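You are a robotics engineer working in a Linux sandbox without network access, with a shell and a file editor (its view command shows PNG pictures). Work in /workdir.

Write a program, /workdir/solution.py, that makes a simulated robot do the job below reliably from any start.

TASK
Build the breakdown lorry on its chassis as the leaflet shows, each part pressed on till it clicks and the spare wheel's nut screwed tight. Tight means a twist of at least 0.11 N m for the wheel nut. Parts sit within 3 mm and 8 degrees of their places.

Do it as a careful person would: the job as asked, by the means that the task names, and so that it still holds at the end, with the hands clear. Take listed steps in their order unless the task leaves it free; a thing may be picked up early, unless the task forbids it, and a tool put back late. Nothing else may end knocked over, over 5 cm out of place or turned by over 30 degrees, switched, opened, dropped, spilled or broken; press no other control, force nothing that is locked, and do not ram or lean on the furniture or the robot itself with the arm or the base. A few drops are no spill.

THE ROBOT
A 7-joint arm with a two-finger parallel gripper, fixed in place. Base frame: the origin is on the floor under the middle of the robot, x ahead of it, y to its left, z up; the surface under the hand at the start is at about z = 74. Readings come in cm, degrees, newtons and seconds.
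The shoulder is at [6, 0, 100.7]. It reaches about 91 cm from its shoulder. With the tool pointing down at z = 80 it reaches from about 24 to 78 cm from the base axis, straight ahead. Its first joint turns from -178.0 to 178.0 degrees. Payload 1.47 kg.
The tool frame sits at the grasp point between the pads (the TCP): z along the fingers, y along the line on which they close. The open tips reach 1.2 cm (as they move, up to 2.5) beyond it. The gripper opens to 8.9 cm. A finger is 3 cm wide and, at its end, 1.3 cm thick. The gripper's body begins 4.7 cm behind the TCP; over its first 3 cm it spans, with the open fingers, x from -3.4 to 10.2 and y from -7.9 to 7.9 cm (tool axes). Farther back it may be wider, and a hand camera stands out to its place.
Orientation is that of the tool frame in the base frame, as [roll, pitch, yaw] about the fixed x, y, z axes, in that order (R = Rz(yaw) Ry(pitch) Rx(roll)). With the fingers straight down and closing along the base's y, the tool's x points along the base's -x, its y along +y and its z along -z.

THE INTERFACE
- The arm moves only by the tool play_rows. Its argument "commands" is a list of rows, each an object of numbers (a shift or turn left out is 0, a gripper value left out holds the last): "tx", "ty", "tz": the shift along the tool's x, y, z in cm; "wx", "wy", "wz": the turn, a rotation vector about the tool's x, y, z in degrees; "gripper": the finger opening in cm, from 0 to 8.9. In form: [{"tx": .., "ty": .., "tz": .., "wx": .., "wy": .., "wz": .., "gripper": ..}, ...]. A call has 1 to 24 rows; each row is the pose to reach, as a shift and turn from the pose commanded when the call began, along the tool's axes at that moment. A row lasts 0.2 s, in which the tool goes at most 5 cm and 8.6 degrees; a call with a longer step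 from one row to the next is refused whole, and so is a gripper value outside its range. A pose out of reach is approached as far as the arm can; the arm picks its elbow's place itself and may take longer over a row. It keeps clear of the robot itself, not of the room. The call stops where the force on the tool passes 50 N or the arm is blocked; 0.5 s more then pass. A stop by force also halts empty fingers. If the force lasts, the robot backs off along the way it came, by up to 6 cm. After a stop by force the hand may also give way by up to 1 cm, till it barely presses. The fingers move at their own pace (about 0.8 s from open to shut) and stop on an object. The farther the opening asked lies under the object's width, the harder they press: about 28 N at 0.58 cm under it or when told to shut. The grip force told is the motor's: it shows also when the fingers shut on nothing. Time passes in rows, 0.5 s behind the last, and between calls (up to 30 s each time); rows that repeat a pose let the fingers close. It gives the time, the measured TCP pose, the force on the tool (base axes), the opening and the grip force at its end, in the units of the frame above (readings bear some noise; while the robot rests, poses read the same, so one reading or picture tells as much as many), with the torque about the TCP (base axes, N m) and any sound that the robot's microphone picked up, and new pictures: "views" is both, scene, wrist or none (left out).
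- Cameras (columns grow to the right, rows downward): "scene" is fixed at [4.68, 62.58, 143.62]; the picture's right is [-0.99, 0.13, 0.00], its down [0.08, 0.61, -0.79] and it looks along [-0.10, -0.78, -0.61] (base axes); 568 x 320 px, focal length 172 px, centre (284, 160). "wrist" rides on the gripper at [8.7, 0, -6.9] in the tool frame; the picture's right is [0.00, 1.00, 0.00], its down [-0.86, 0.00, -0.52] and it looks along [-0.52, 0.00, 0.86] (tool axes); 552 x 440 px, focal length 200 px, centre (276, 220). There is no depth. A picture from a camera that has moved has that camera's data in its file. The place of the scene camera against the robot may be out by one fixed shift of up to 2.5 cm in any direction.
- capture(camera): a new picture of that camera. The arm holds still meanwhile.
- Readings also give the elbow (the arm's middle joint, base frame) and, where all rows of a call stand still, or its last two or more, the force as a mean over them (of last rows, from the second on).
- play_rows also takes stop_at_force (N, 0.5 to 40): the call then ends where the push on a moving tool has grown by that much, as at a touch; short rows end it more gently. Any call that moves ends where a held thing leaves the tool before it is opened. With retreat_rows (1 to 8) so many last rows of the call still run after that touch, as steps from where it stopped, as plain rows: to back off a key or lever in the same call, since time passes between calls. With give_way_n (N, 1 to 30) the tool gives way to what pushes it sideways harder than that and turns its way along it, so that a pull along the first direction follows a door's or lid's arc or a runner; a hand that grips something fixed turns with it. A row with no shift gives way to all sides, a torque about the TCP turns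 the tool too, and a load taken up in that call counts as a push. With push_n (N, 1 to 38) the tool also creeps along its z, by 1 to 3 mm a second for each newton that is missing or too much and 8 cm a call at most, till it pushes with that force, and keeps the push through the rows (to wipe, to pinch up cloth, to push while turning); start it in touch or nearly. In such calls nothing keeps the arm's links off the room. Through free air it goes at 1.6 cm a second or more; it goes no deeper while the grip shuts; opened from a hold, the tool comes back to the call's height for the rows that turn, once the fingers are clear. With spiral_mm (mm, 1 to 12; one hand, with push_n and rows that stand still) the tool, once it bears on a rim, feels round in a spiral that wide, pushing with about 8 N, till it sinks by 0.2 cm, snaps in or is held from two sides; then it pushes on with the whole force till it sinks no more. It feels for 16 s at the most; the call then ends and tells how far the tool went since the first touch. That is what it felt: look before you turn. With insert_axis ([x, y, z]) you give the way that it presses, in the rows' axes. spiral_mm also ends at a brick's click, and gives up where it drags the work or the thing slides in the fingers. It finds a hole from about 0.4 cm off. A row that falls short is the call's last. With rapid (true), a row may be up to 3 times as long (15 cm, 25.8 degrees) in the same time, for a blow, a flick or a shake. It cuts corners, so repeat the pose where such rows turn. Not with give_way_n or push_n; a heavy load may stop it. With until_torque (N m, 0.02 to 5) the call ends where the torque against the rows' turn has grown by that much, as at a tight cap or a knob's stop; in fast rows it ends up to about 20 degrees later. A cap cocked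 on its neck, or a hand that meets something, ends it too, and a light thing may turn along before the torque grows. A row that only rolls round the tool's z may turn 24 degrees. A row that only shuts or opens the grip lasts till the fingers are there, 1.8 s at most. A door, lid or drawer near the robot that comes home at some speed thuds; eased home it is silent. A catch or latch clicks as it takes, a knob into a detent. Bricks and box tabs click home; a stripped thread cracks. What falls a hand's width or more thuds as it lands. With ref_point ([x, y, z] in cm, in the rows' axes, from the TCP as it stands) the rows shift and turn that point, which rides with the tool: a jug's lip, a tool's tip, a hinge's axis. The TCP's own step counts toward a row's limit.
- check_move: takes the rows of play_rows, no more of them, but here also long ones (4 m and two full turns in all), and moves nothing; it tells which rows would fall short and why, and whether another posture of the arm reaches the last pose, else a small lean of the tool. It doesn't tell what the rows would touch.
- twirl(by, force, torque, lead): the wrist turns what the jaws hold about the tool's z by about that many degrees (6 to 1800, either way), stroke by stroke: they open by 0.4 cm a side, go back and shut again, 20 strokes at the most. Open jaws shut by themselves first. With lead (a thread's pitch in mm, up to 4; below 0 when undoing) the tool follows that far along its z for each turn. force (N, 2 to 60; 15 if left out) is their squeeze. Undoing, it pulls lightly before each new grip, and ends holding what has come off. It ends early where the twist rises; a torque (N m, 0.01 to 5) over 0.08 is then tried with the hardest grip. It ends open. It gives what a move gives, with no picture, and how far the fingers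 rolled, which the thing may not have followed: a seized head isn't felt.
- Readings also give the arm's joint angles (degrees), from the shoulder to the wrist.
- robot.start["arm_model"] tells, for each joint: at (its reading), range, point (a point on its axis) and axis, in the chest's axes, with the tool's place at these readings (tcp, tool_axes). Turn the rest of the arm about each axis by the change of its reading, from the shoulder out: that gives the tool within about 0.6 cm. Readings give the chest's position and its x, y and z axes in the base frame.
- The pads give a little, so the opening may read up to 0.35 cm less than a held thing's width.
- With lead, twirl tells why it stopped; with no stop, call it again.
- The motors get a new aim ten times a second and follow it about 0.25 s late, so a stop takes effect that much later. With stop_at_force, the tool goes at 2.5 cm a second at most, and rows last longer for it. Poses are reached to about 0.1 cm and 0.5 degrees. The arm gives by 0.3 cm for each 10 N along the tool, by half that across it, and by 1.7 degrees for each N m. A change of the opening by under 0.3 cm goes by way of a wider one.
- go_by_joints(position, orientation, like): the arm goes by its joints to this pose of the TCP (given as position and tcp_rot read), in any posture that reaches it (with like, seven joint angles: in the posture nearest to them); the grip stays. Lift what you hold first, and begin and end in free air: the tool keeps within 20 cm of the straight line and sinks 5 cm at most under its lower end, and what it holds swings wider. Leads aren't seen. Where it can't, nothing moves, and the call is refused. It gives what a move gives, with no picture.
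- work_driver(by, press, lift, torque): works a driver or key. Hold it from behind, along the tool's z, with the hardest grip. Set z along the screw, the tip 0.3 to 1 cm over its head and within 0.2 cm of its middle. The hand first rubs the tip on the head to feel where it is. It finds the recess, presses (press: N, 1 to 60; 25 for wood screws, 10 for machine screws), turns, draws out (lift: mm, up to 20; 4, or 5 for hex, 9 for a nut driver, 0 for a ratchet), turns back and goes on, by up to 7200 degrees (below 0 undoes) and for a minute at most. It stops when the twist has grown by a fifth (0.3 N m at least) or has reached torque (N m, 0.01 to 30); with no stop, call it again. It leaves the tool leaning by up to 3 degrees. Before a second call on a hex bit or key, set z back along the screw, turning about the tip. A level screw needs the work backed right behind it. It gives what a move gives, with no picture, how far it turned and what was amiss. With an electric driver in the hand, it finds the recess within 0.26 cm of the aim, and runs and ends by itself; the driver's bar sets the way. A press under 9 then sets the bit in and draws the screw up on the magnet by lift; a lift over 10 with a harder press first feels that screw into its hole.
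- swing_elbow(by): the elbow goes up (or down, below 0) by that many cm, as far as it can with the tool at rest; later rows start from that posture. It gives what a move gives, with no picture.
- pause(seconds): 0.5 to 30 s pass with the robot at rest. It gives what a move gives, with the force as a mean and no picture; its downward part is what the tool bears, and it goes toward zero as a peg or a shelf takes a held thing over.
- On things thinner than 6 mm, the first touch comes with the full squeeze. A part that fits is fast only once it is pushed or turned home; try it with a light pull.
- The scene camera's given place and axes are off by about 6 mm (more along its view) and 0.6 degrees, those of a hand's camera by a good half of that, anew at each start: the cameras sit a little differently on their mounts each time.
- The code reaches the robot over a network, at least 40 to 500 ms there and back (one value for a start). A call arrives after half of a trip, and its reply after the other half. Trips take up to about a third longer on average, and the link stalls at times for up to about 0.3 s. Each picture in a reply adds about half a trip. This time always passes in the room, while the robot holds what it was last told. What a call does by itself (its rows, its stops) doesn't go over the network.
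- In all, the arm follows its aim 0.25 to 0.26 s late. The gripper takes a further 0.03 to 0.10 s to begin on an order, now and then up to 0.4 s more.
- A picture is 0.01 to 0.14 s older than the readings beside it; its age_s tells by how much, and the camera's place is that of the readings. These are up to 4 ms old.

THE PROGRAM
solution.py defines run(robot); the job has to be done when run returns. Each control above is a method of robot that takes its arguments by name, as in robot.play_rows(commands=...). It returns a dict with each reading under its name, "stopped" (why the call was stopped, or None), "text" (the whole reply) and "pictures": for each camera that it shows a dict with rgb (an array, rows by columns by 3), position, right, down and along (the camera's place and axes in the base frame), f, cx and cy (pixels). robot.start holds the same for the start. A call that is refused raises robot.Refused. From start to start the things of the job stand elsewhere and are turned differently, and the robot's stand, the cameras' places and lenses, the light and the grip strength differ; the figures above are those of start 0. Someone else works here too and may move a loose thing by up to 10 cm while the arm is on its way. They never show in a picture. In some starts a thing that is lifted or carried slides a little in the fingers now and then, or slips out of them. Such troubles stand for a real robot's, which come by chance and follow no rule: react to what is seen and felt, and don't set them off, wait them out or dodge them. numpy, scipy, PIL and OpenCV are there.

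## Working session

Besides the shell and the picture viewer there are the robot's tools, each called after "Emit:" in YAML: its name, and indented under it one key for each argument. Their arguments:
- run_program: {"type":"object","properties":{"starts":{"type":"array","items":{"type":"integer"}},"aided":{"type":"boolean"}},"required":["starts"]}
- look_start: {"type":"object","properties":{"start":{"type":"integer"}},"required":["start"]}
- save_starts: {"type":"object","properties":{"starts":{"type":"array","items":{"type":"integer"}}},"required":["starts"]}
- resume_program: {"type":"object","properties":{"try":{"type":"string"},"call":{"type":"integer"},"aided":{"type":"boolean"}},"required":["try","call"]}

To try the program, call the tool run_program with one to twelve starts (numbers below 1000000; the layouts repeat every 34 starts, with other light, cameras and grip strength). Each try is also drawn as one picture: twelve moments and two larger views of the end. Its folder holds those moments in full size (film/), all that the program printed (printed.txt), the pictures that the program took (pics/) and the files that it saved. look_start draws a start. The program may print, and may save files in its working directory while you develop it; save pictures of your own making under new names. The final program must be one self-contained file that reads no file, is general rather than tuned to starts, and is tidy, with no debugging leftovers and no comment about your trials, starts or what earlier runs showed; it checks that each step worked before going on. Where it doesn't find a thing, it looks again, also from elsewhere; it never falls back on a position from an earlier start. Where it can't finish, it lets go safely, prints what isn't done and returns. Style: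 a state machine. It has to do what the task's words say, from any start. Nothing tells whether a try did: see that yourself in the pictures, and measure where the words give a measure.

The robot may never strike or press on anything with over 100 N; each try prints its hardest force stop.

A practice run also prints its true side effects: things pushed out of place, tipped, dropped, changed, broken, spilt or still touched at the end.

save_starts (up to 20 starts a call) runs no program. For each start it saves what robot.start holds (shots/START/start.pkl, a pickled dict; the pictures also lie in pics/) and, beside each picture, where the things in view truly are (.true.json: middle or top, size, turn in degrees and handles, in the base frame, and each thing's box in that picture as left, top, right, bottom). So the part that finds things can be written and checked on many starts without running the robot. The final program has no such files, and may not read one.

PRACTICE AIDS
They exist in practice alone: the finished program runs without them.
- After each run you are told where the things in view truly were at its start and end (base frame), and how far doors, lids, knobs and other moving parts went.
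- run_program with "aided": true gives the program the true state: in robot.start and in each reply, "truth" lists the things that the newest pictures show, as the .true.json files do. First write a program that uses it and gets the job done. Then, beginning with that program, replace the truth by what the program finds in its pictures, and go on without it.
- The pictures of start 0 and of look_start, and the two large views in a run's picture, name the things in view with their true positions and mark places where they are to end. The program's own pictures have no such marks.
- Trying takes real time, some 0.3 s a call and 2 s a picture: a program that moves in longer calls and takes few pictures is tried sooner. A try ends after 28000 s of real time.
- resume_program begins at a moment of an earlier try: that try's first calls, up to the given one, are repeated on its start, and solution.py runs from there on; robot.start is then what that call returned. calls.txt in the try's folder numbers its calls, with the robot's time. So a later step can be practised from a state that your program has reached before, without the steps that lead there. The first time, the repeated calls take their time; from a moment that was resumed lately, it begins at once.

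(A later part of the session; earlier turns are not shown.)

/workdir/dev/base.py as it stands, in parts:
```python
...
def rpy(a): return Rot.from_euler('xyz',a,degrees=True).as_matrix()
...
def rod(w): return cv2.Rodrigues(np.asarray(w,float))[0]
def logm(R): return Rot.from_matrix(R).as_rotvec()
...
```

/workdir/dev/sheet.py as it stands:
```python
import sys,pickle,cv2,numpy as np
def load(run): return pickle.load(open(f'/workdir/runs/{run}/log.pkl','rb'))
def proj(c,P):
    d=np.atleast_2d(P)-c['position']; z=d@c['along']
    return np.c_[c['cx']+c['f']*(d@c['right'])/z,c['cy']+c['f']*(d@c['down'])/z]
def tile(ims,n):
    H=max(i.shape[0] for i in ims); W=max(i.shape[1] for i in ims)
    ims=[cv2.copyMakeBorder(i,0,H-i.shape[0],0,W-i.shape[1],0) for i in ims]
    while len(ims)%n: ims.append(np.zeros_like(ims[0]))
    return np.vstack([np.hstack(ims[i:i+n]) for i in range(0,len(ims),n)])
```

View /workdir/dev/v1.png

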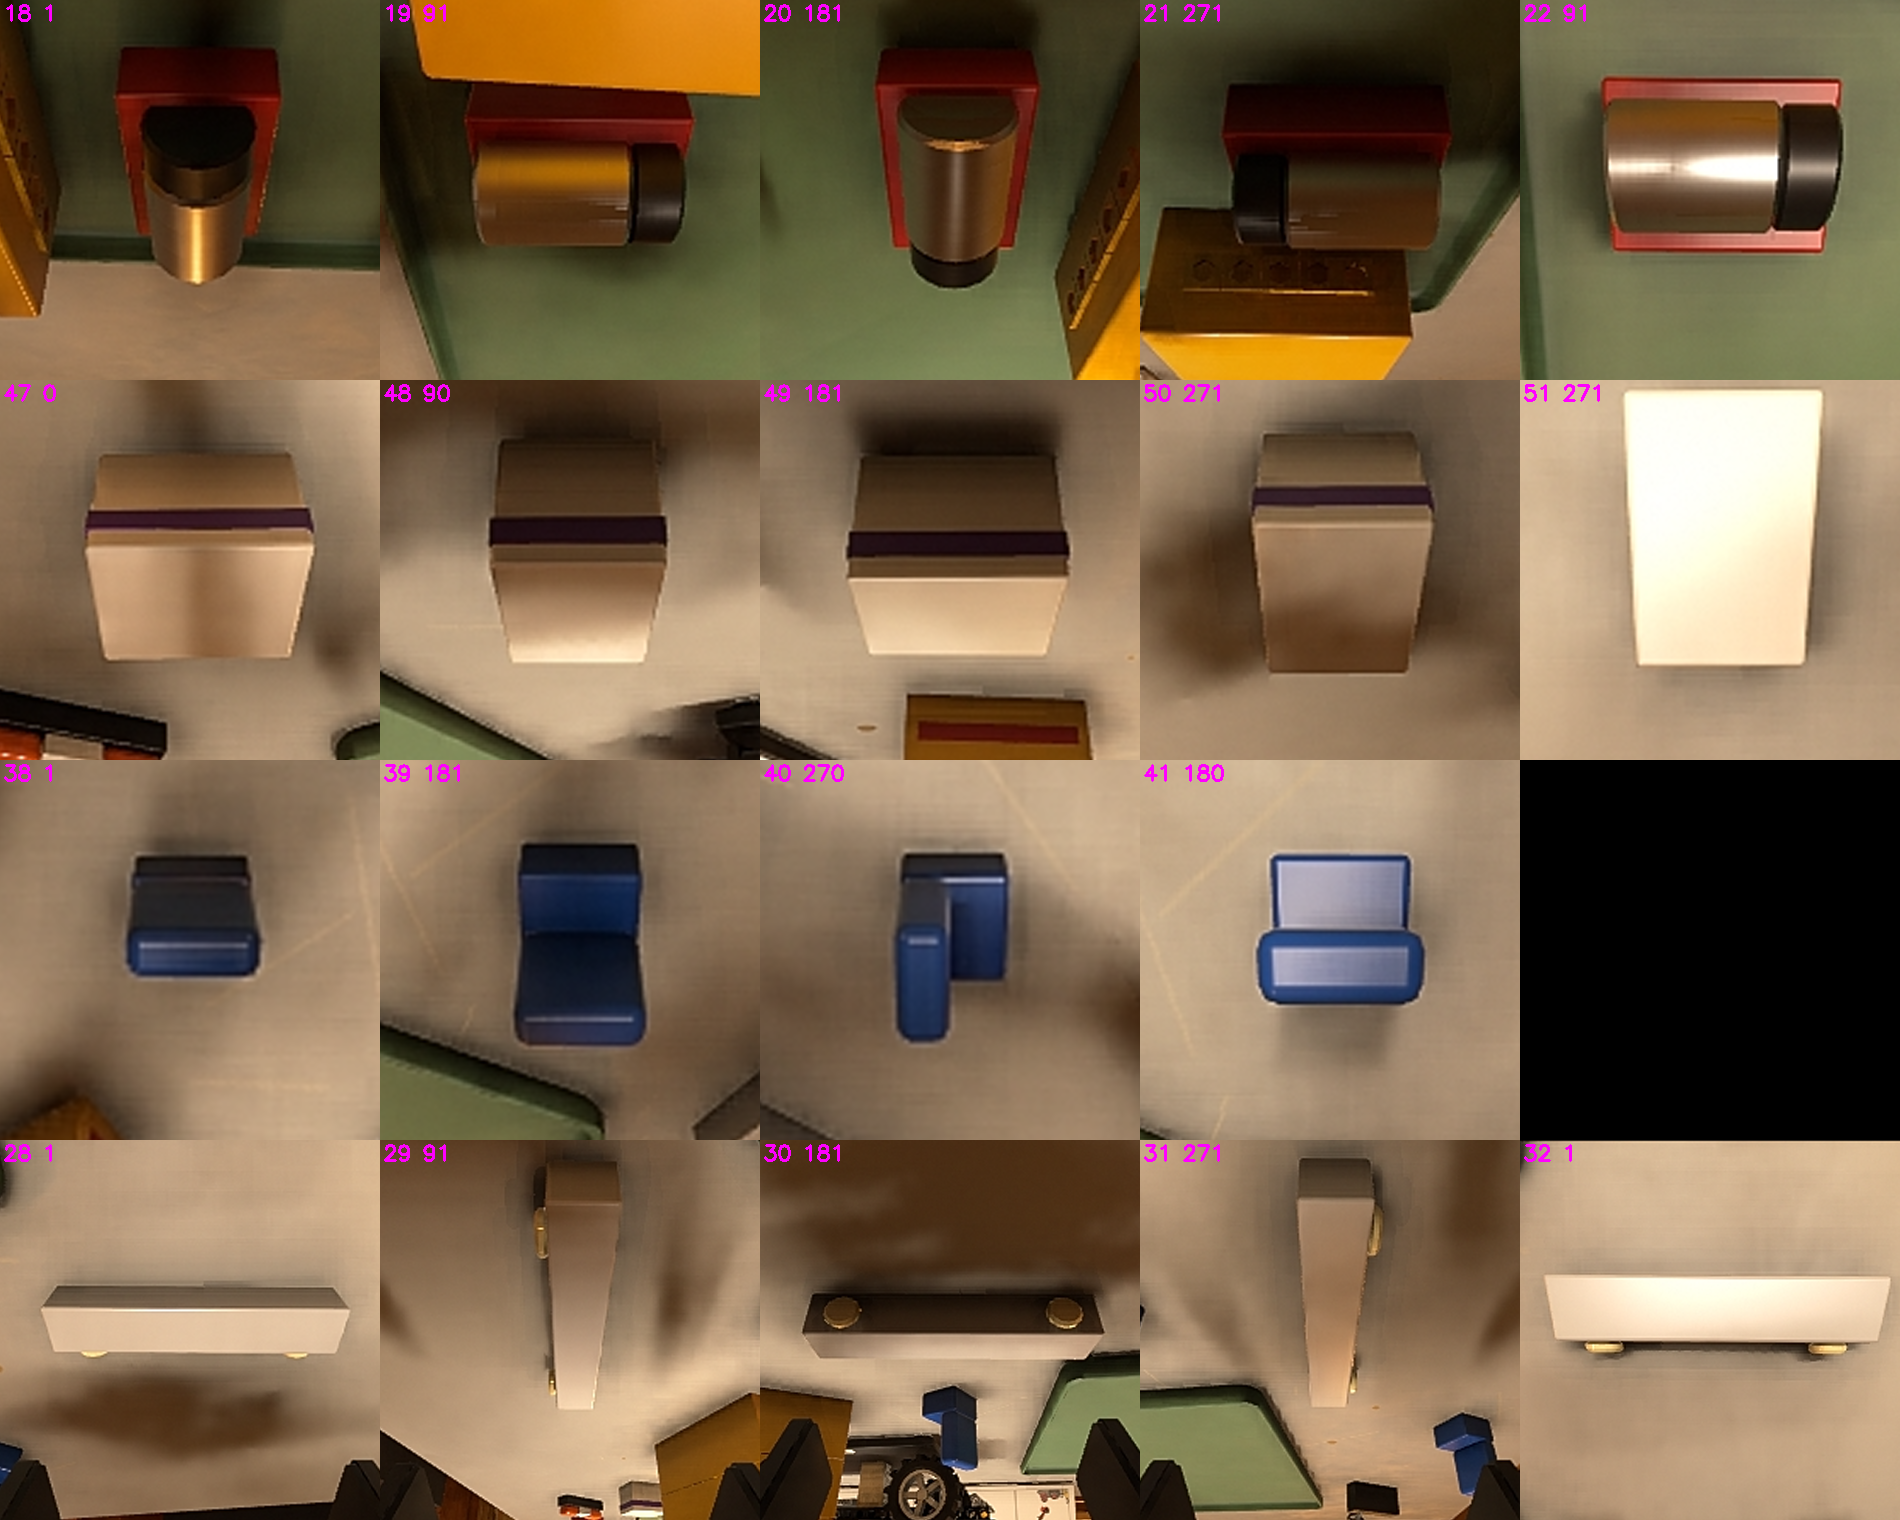

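View /workdir/dev/v2.png

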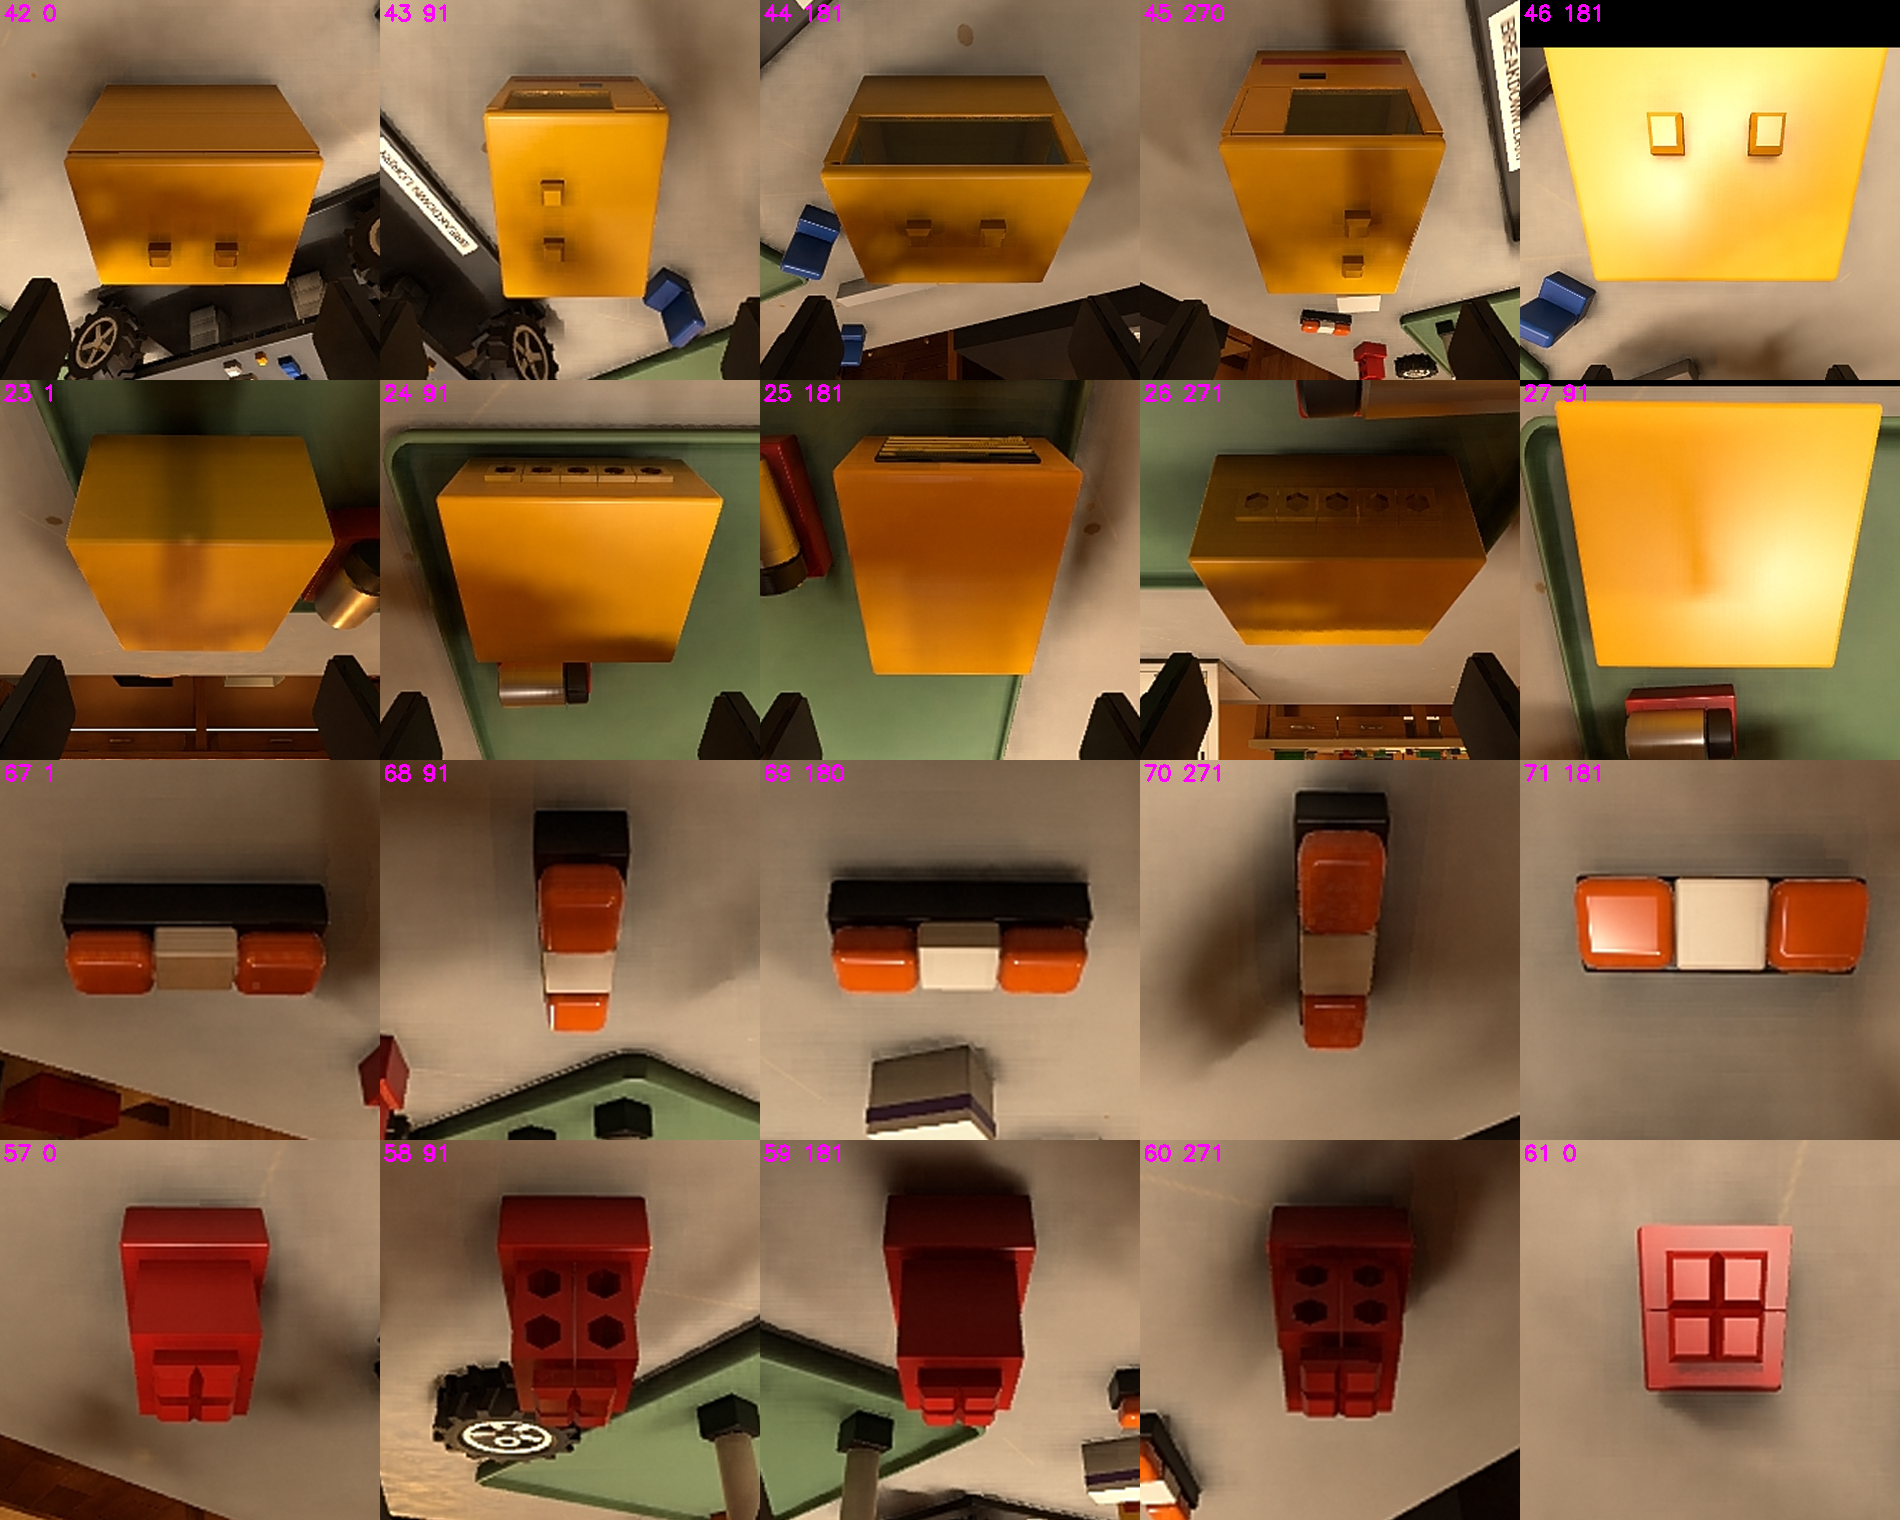

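View /workdir/dev/v3.png

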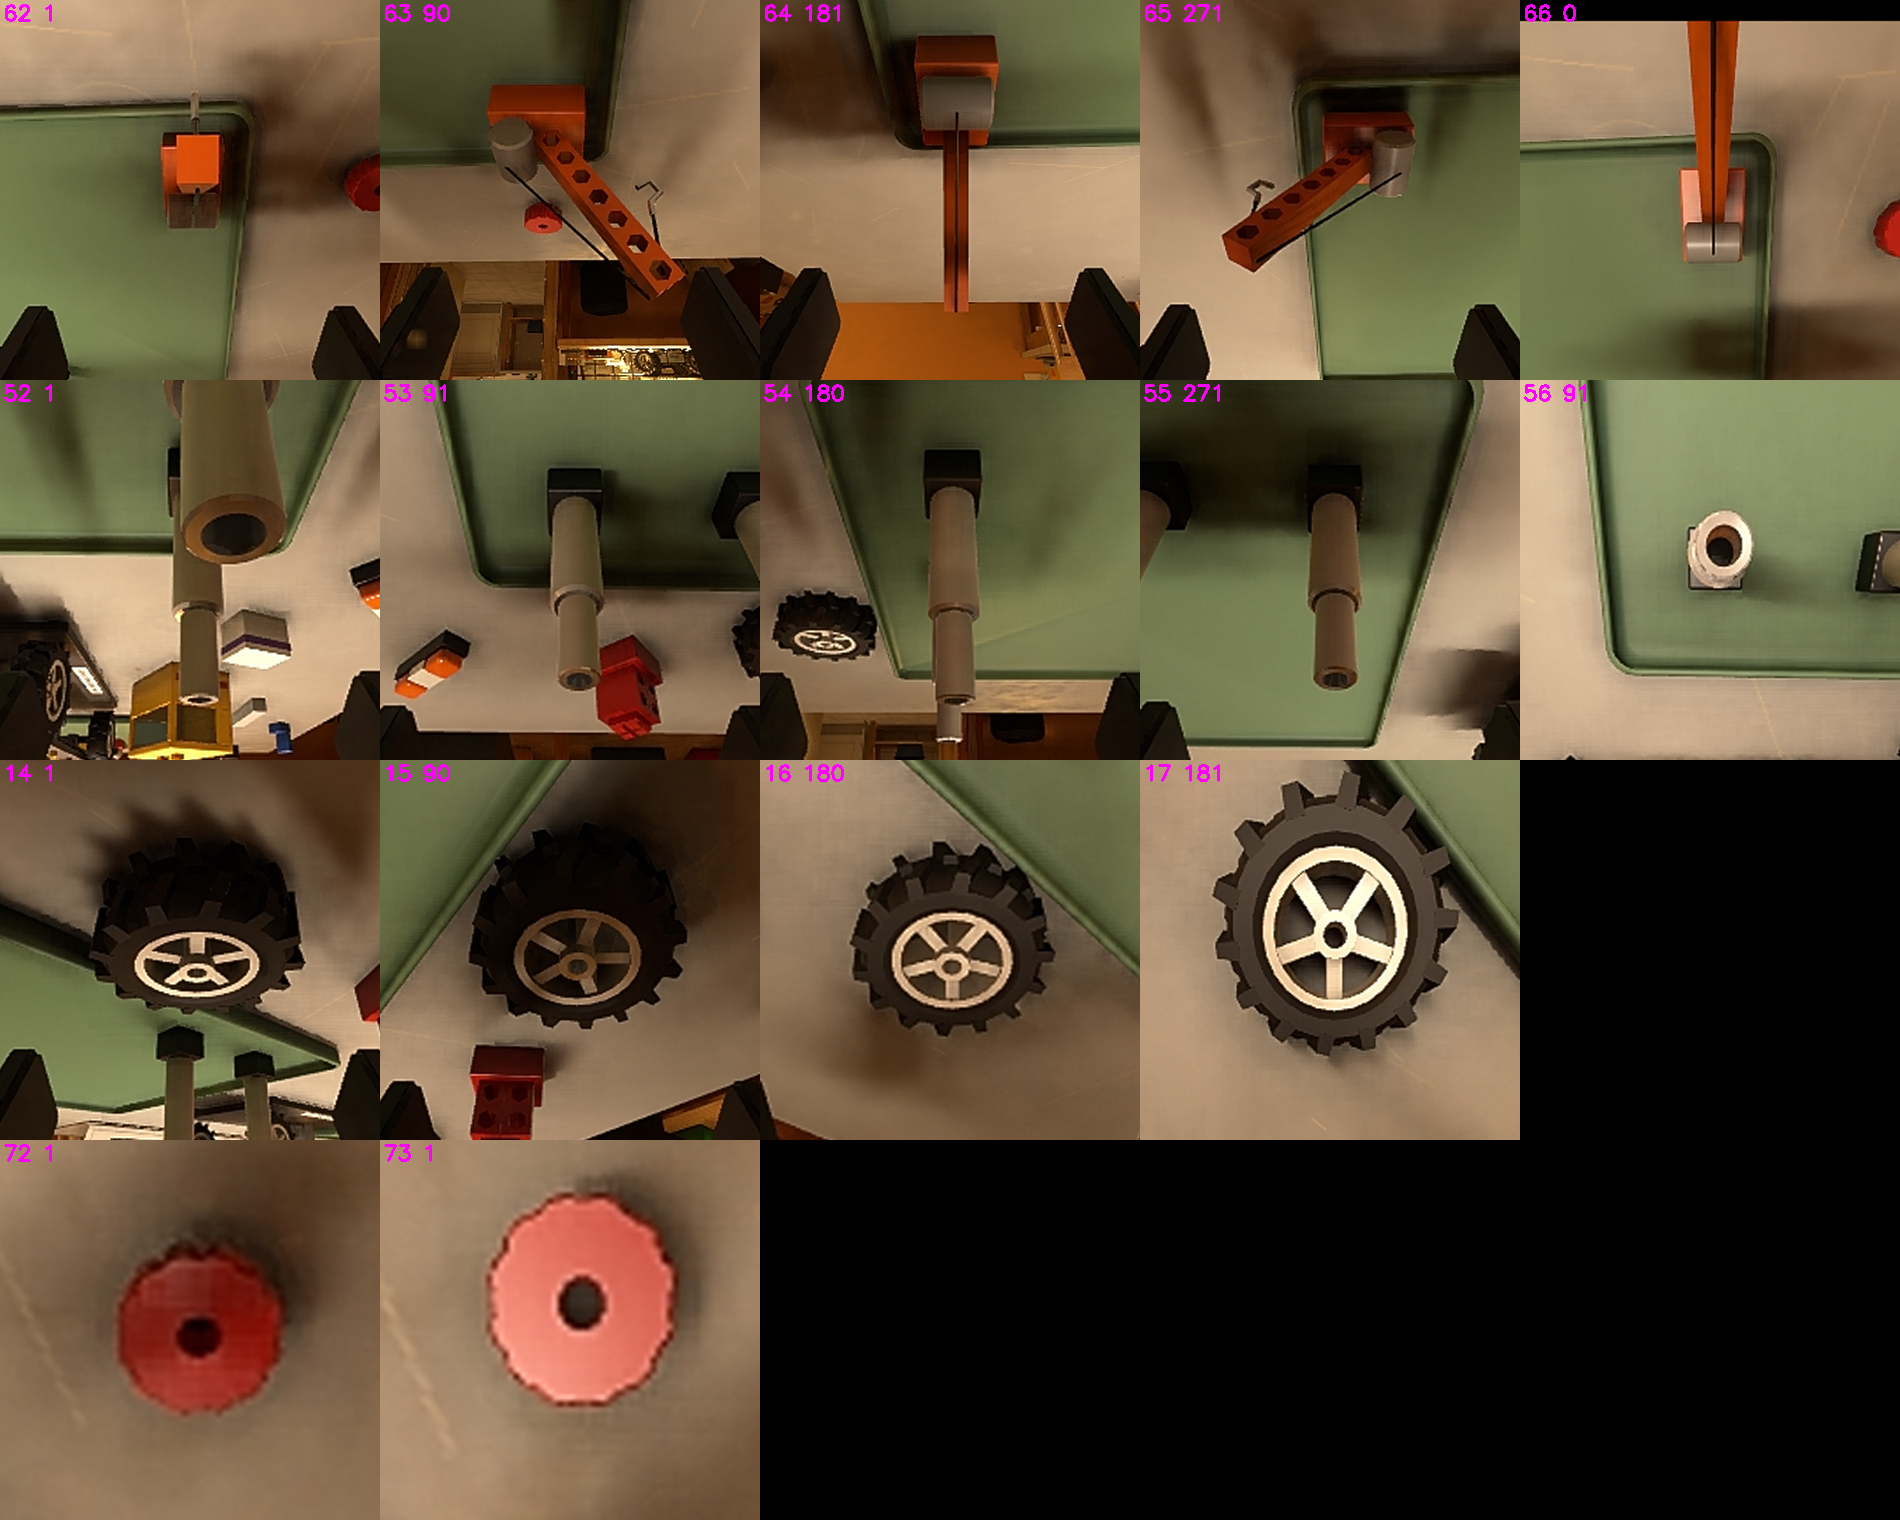

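```bash
cd /workdir/dev; cat > ba.py <<'E'
from sheet import *
from base import *
from scipy.optimize import least_squares
L=load(sys.argv[1])
V=[r for t,r in L][:int(sys.argv[2])]
sift=cv2.SIFT_create(contrastThreshold=0.02)
F=[]
for r in V:
    g=cv2.cvtColor(r['pictures']['wrist']['rgb'],cv2.COLOR_RGB2GRAY); m=np.full(g.shape,255,np.uint8); m[250:]=0
    k,d=sift.detectAndCompute(g,m); F.append((np.array([x.pt for x in k])-0.25,d,np.array([x.size for x in k])))
def cam(r):
    c=r['pictures']['wrist']; C=np.c_[c['right'],c['down'],c['along']]; u,s,vt=np.linalg.svd(C); return np.array(c['position']),u@vt,c['f']
for r in V[:14]:
    p,C,f=cam(r); R=rpy(r['tcp_rot']); print(R.T@(p-r['position']),np.degrees(logm(R.T@C)),f)
M=[]
bf=cv2.BFMatcher()
for i in range(len(V)):
    for j in range(i+1,len(V)):
        if F[i][1] is None or F[j][1] is None or len(F[j][0])<3: continue
        for a,b in bf.knnMatch(F[i][1],F[j][1],k=2):
            if a.distance<.65*b.distance and F[i][2][a.queryIdx]<8 and F[j][2][a.trainIdx]<8: M.append((i,j,*F[i][0][a.queryIdx],*F[j][0][a.trainIdx]))
M=np.array(M); print(len(M))
PP=np.array([cam(r)[0] for r in V]); CC=np.array([cam(r)[1] for r in V])
def rays(x,idx,uv):
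    n=(uv+.5-[276+x[8],220+x[9]])/(200.5*(1+x[6])); r2=(n**2).sum(1,keepdims=True); n=n*(1+x[7]*r2)
    C=CC[idx]@rod(x[3:6]); d=np.einsum('nij,nj->ni',C,np.c_[n,np.ones(len(n))]); d/=np.linalg.norm(d,axis=1)[:,None]
    return PP[idx]+CC[idx]@x[:3],d
def res(x,M):
    p,a=rays(x,M[:,0].astype(int),M[:,2:4]); q,b=rays(x,M[:,1].astype(int),M[:,4:6])
    n=np.cross(a,b); nn=np.linalg.norm(n,axis=1); t=(np.cross(q-p,b)*n).sum(1)/nn**2; s=(np.cross(q-p,a)*n).sum(1)/nn**2
    return ((q-p)*n).sum(1)/nn/np.hypot(t,s)*200,t,s,nn,p+a*t[:,None]
e,t,s,nn,X=res(np.zeros(10),M); ok=(np.abs(e)<10)&(t>5)&(s>5)&(t<70)&(nn>.1); M=M[ok]; print(len(M))
for free in ([0,1,2,3,4,5],[0,1,2,3,4,5,6],[0,1,2,3,4,5,6,7],list(range(10))):
    def full(y): x=np.zeros(10); x[free]=y; return x
    y=np.zeros(len(free))
    for fs in (2,1,.3):
        o=least_squares(lambda y:res(full(y),M)[0],y,loss='cauchy',f_scale=fs); y=o.x
    x=full(y); e=res(x,M)[0]
    print(np.round(x[:3],3),np.degrees(x[3:6]),'f %.4f k %.4f'%(x[6],x[7]),x[8:],'med',np.median(np.abs(e)),o.cost)
E
python3 ba.py 006_start14 74; python3 ba.py 005_start6 74 | tail -5
```

```text
[ 8.63 -0.01 -6.96] [-24.53 -24.32  87.64] 200.5
[ 8.63 -0.03 -6.99] [-24.5  -24.33  87.57] 200.5
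[ 8.7  -0.07 -6.95] [-24.5  -24.54  87.63] 200.5
[ 8.7  -0.06 -6.96] [-24.42 -24.5   87.58] 200.5
[ 8.72  0.01 -6.92] [-24.38 -24.48  87.67] 200.5
[ 8.66  0.06 -6.97] [-24.33 -24.28  87.59] 200.5
[ 8.66  0.04 -6.98] [-24.34 -24.3   87.61] 200.5
[ 8.62 -0.   -6.94] [-24.41 -24.35  87.67] 200.5
[ 8.68 -0.07 -6.96] [-24.48 -24.45  87.62] 200.5
[ 8.62  0.04 -6.95] [-24.42 -24.29  87.65] 200.5
[ 8.61 -0.02 -6.95] [-24.46 -24.35  87.6 ] 200.5
[ 8.61 -0.01 -6.95] [-24.44 -24.35  87.6 ] 200.5
[ 8.63  0.   -6.93] [-24.46 -24.34  87.6 ] 200.5
[ 8.6  -0.   -6.98] [-24.47 -24.37  87.68] 200.5
6470
745
[-0.18  0.14  0.63] [0.19 0.11 0.05] f 0.0000 k 0.0000 [0. 0.] med 1.1033353312172112 101.57638559258764
[-0.18  0.14  0.59] [0.19 0.12 0.05] f 0.0027 k 0.0000 [0. 0.] med 1.107008380118701 101.51501470279115
[-0.18  0.17  0.59] [0.25 0.11 0.05] f 0.0012 k -0.0019 [0. 0.] med 1.1172873562414323 101.33030068593709
[-0.17  0.16  0.59] [0.26 0.12 0.04] f 0.0012 k -0.0019 [ 0.06 -0.03] med 1.1255725981010323 101.32523583964054
14551
[-3.93 -4.   -0.08] [-0.04 -0.21  0.28] f 0.0000 k 0.0000 [0. 0.] med 0.08629852253640849 147.3542085786204
[-3.79 -4.41 -0.23] [ 0.03 -0.21  0.28] f 0.0032 k 0.0000 [0. 0.] med 0.08593088507953561 146.19917707876698
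[-3.81 -4.36 -0.23] [ 0.02 -0.21  0.28] f 0.0030 k -0.0003 [0. 0.] med 0.08573496813355788 145.9417980946606
[-3.73 -4.29 -0.22] [ 0.02 -0.14  0.31] f 0.0030 k -0.0003 [0.68 0.01] med 0.08328134966908637 142.74074664795592
```

```bash
cd /workdir/dev; cat > rect.py <<'E'
from sheet import *
from base import *
L=load('006_start14')
def rect(r,z,dx=np.array([-.18,.14,.6])):
    c=dict(r['pictures']['wrist']); C=np.c_[c['right'],c['down'],c['along']]; c['position']=c['position']+C@dx
    a,b=np.meshgrid(np.arange(-16,16,.02),np.arange(5,-5,-.02))
    P=np.c_[57+b.ravel(),3-a.ravel(),np.full(a.size,z)]
    u=(proj(c,P)-.5).astype(np.float32)
    im=cv2.remap(c['rgb'][:,:,::-1],u[:,0].reshape(a.shape),u[:,1].reshape(a.shape),cv2.INTER_CUBIC)
    for k in range(-16,17):
        cv2.line(im,(int((k+16)*50),0),(int((k+16)*50),12),(255,255,0),1); cv2.putText(im,str(k),(int((k+16)*50),26),0,.45,(255,255,0),1)
    for k in range(-5,6):
        cv2.line(im,(0,(5-k)*50),(12,(5-k)*50),(255,255,0),1); cv2.putText(im,str(k),(14,(5-k)*50),0,.45,(255,255,0),1)
    return im
best=[]
for z in np.arange(79.5,82,.1):
    g=[cv2.GaussianBlur(rect(L[i][1],z).astype(np.float32),(0,0),2)[60:440,500:1100] for i in (0,1,11,12)]
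    g=[x-cv2.GaussianBlur(x,(0,0),15) for x in g]; g=[x/np.linalg.norm(x) for x in g]
    best.append((np.linalg.norm(sum(g)),z))
print(sorted(best)[-3:]); z=max(best)[1]
cv2.imwrite('v.png',np.vstack([rect(L[i][1],z) for i in (0,1)]))
E
python3 rect.py
```

```text
[(np.float32(3.4315915), np.float64(81.1999999999999)), (np.float32(3.452446), np.float64(80.99999999999991)), (np.float32(3.5008643), np.float64(81.09999999999991))]
```

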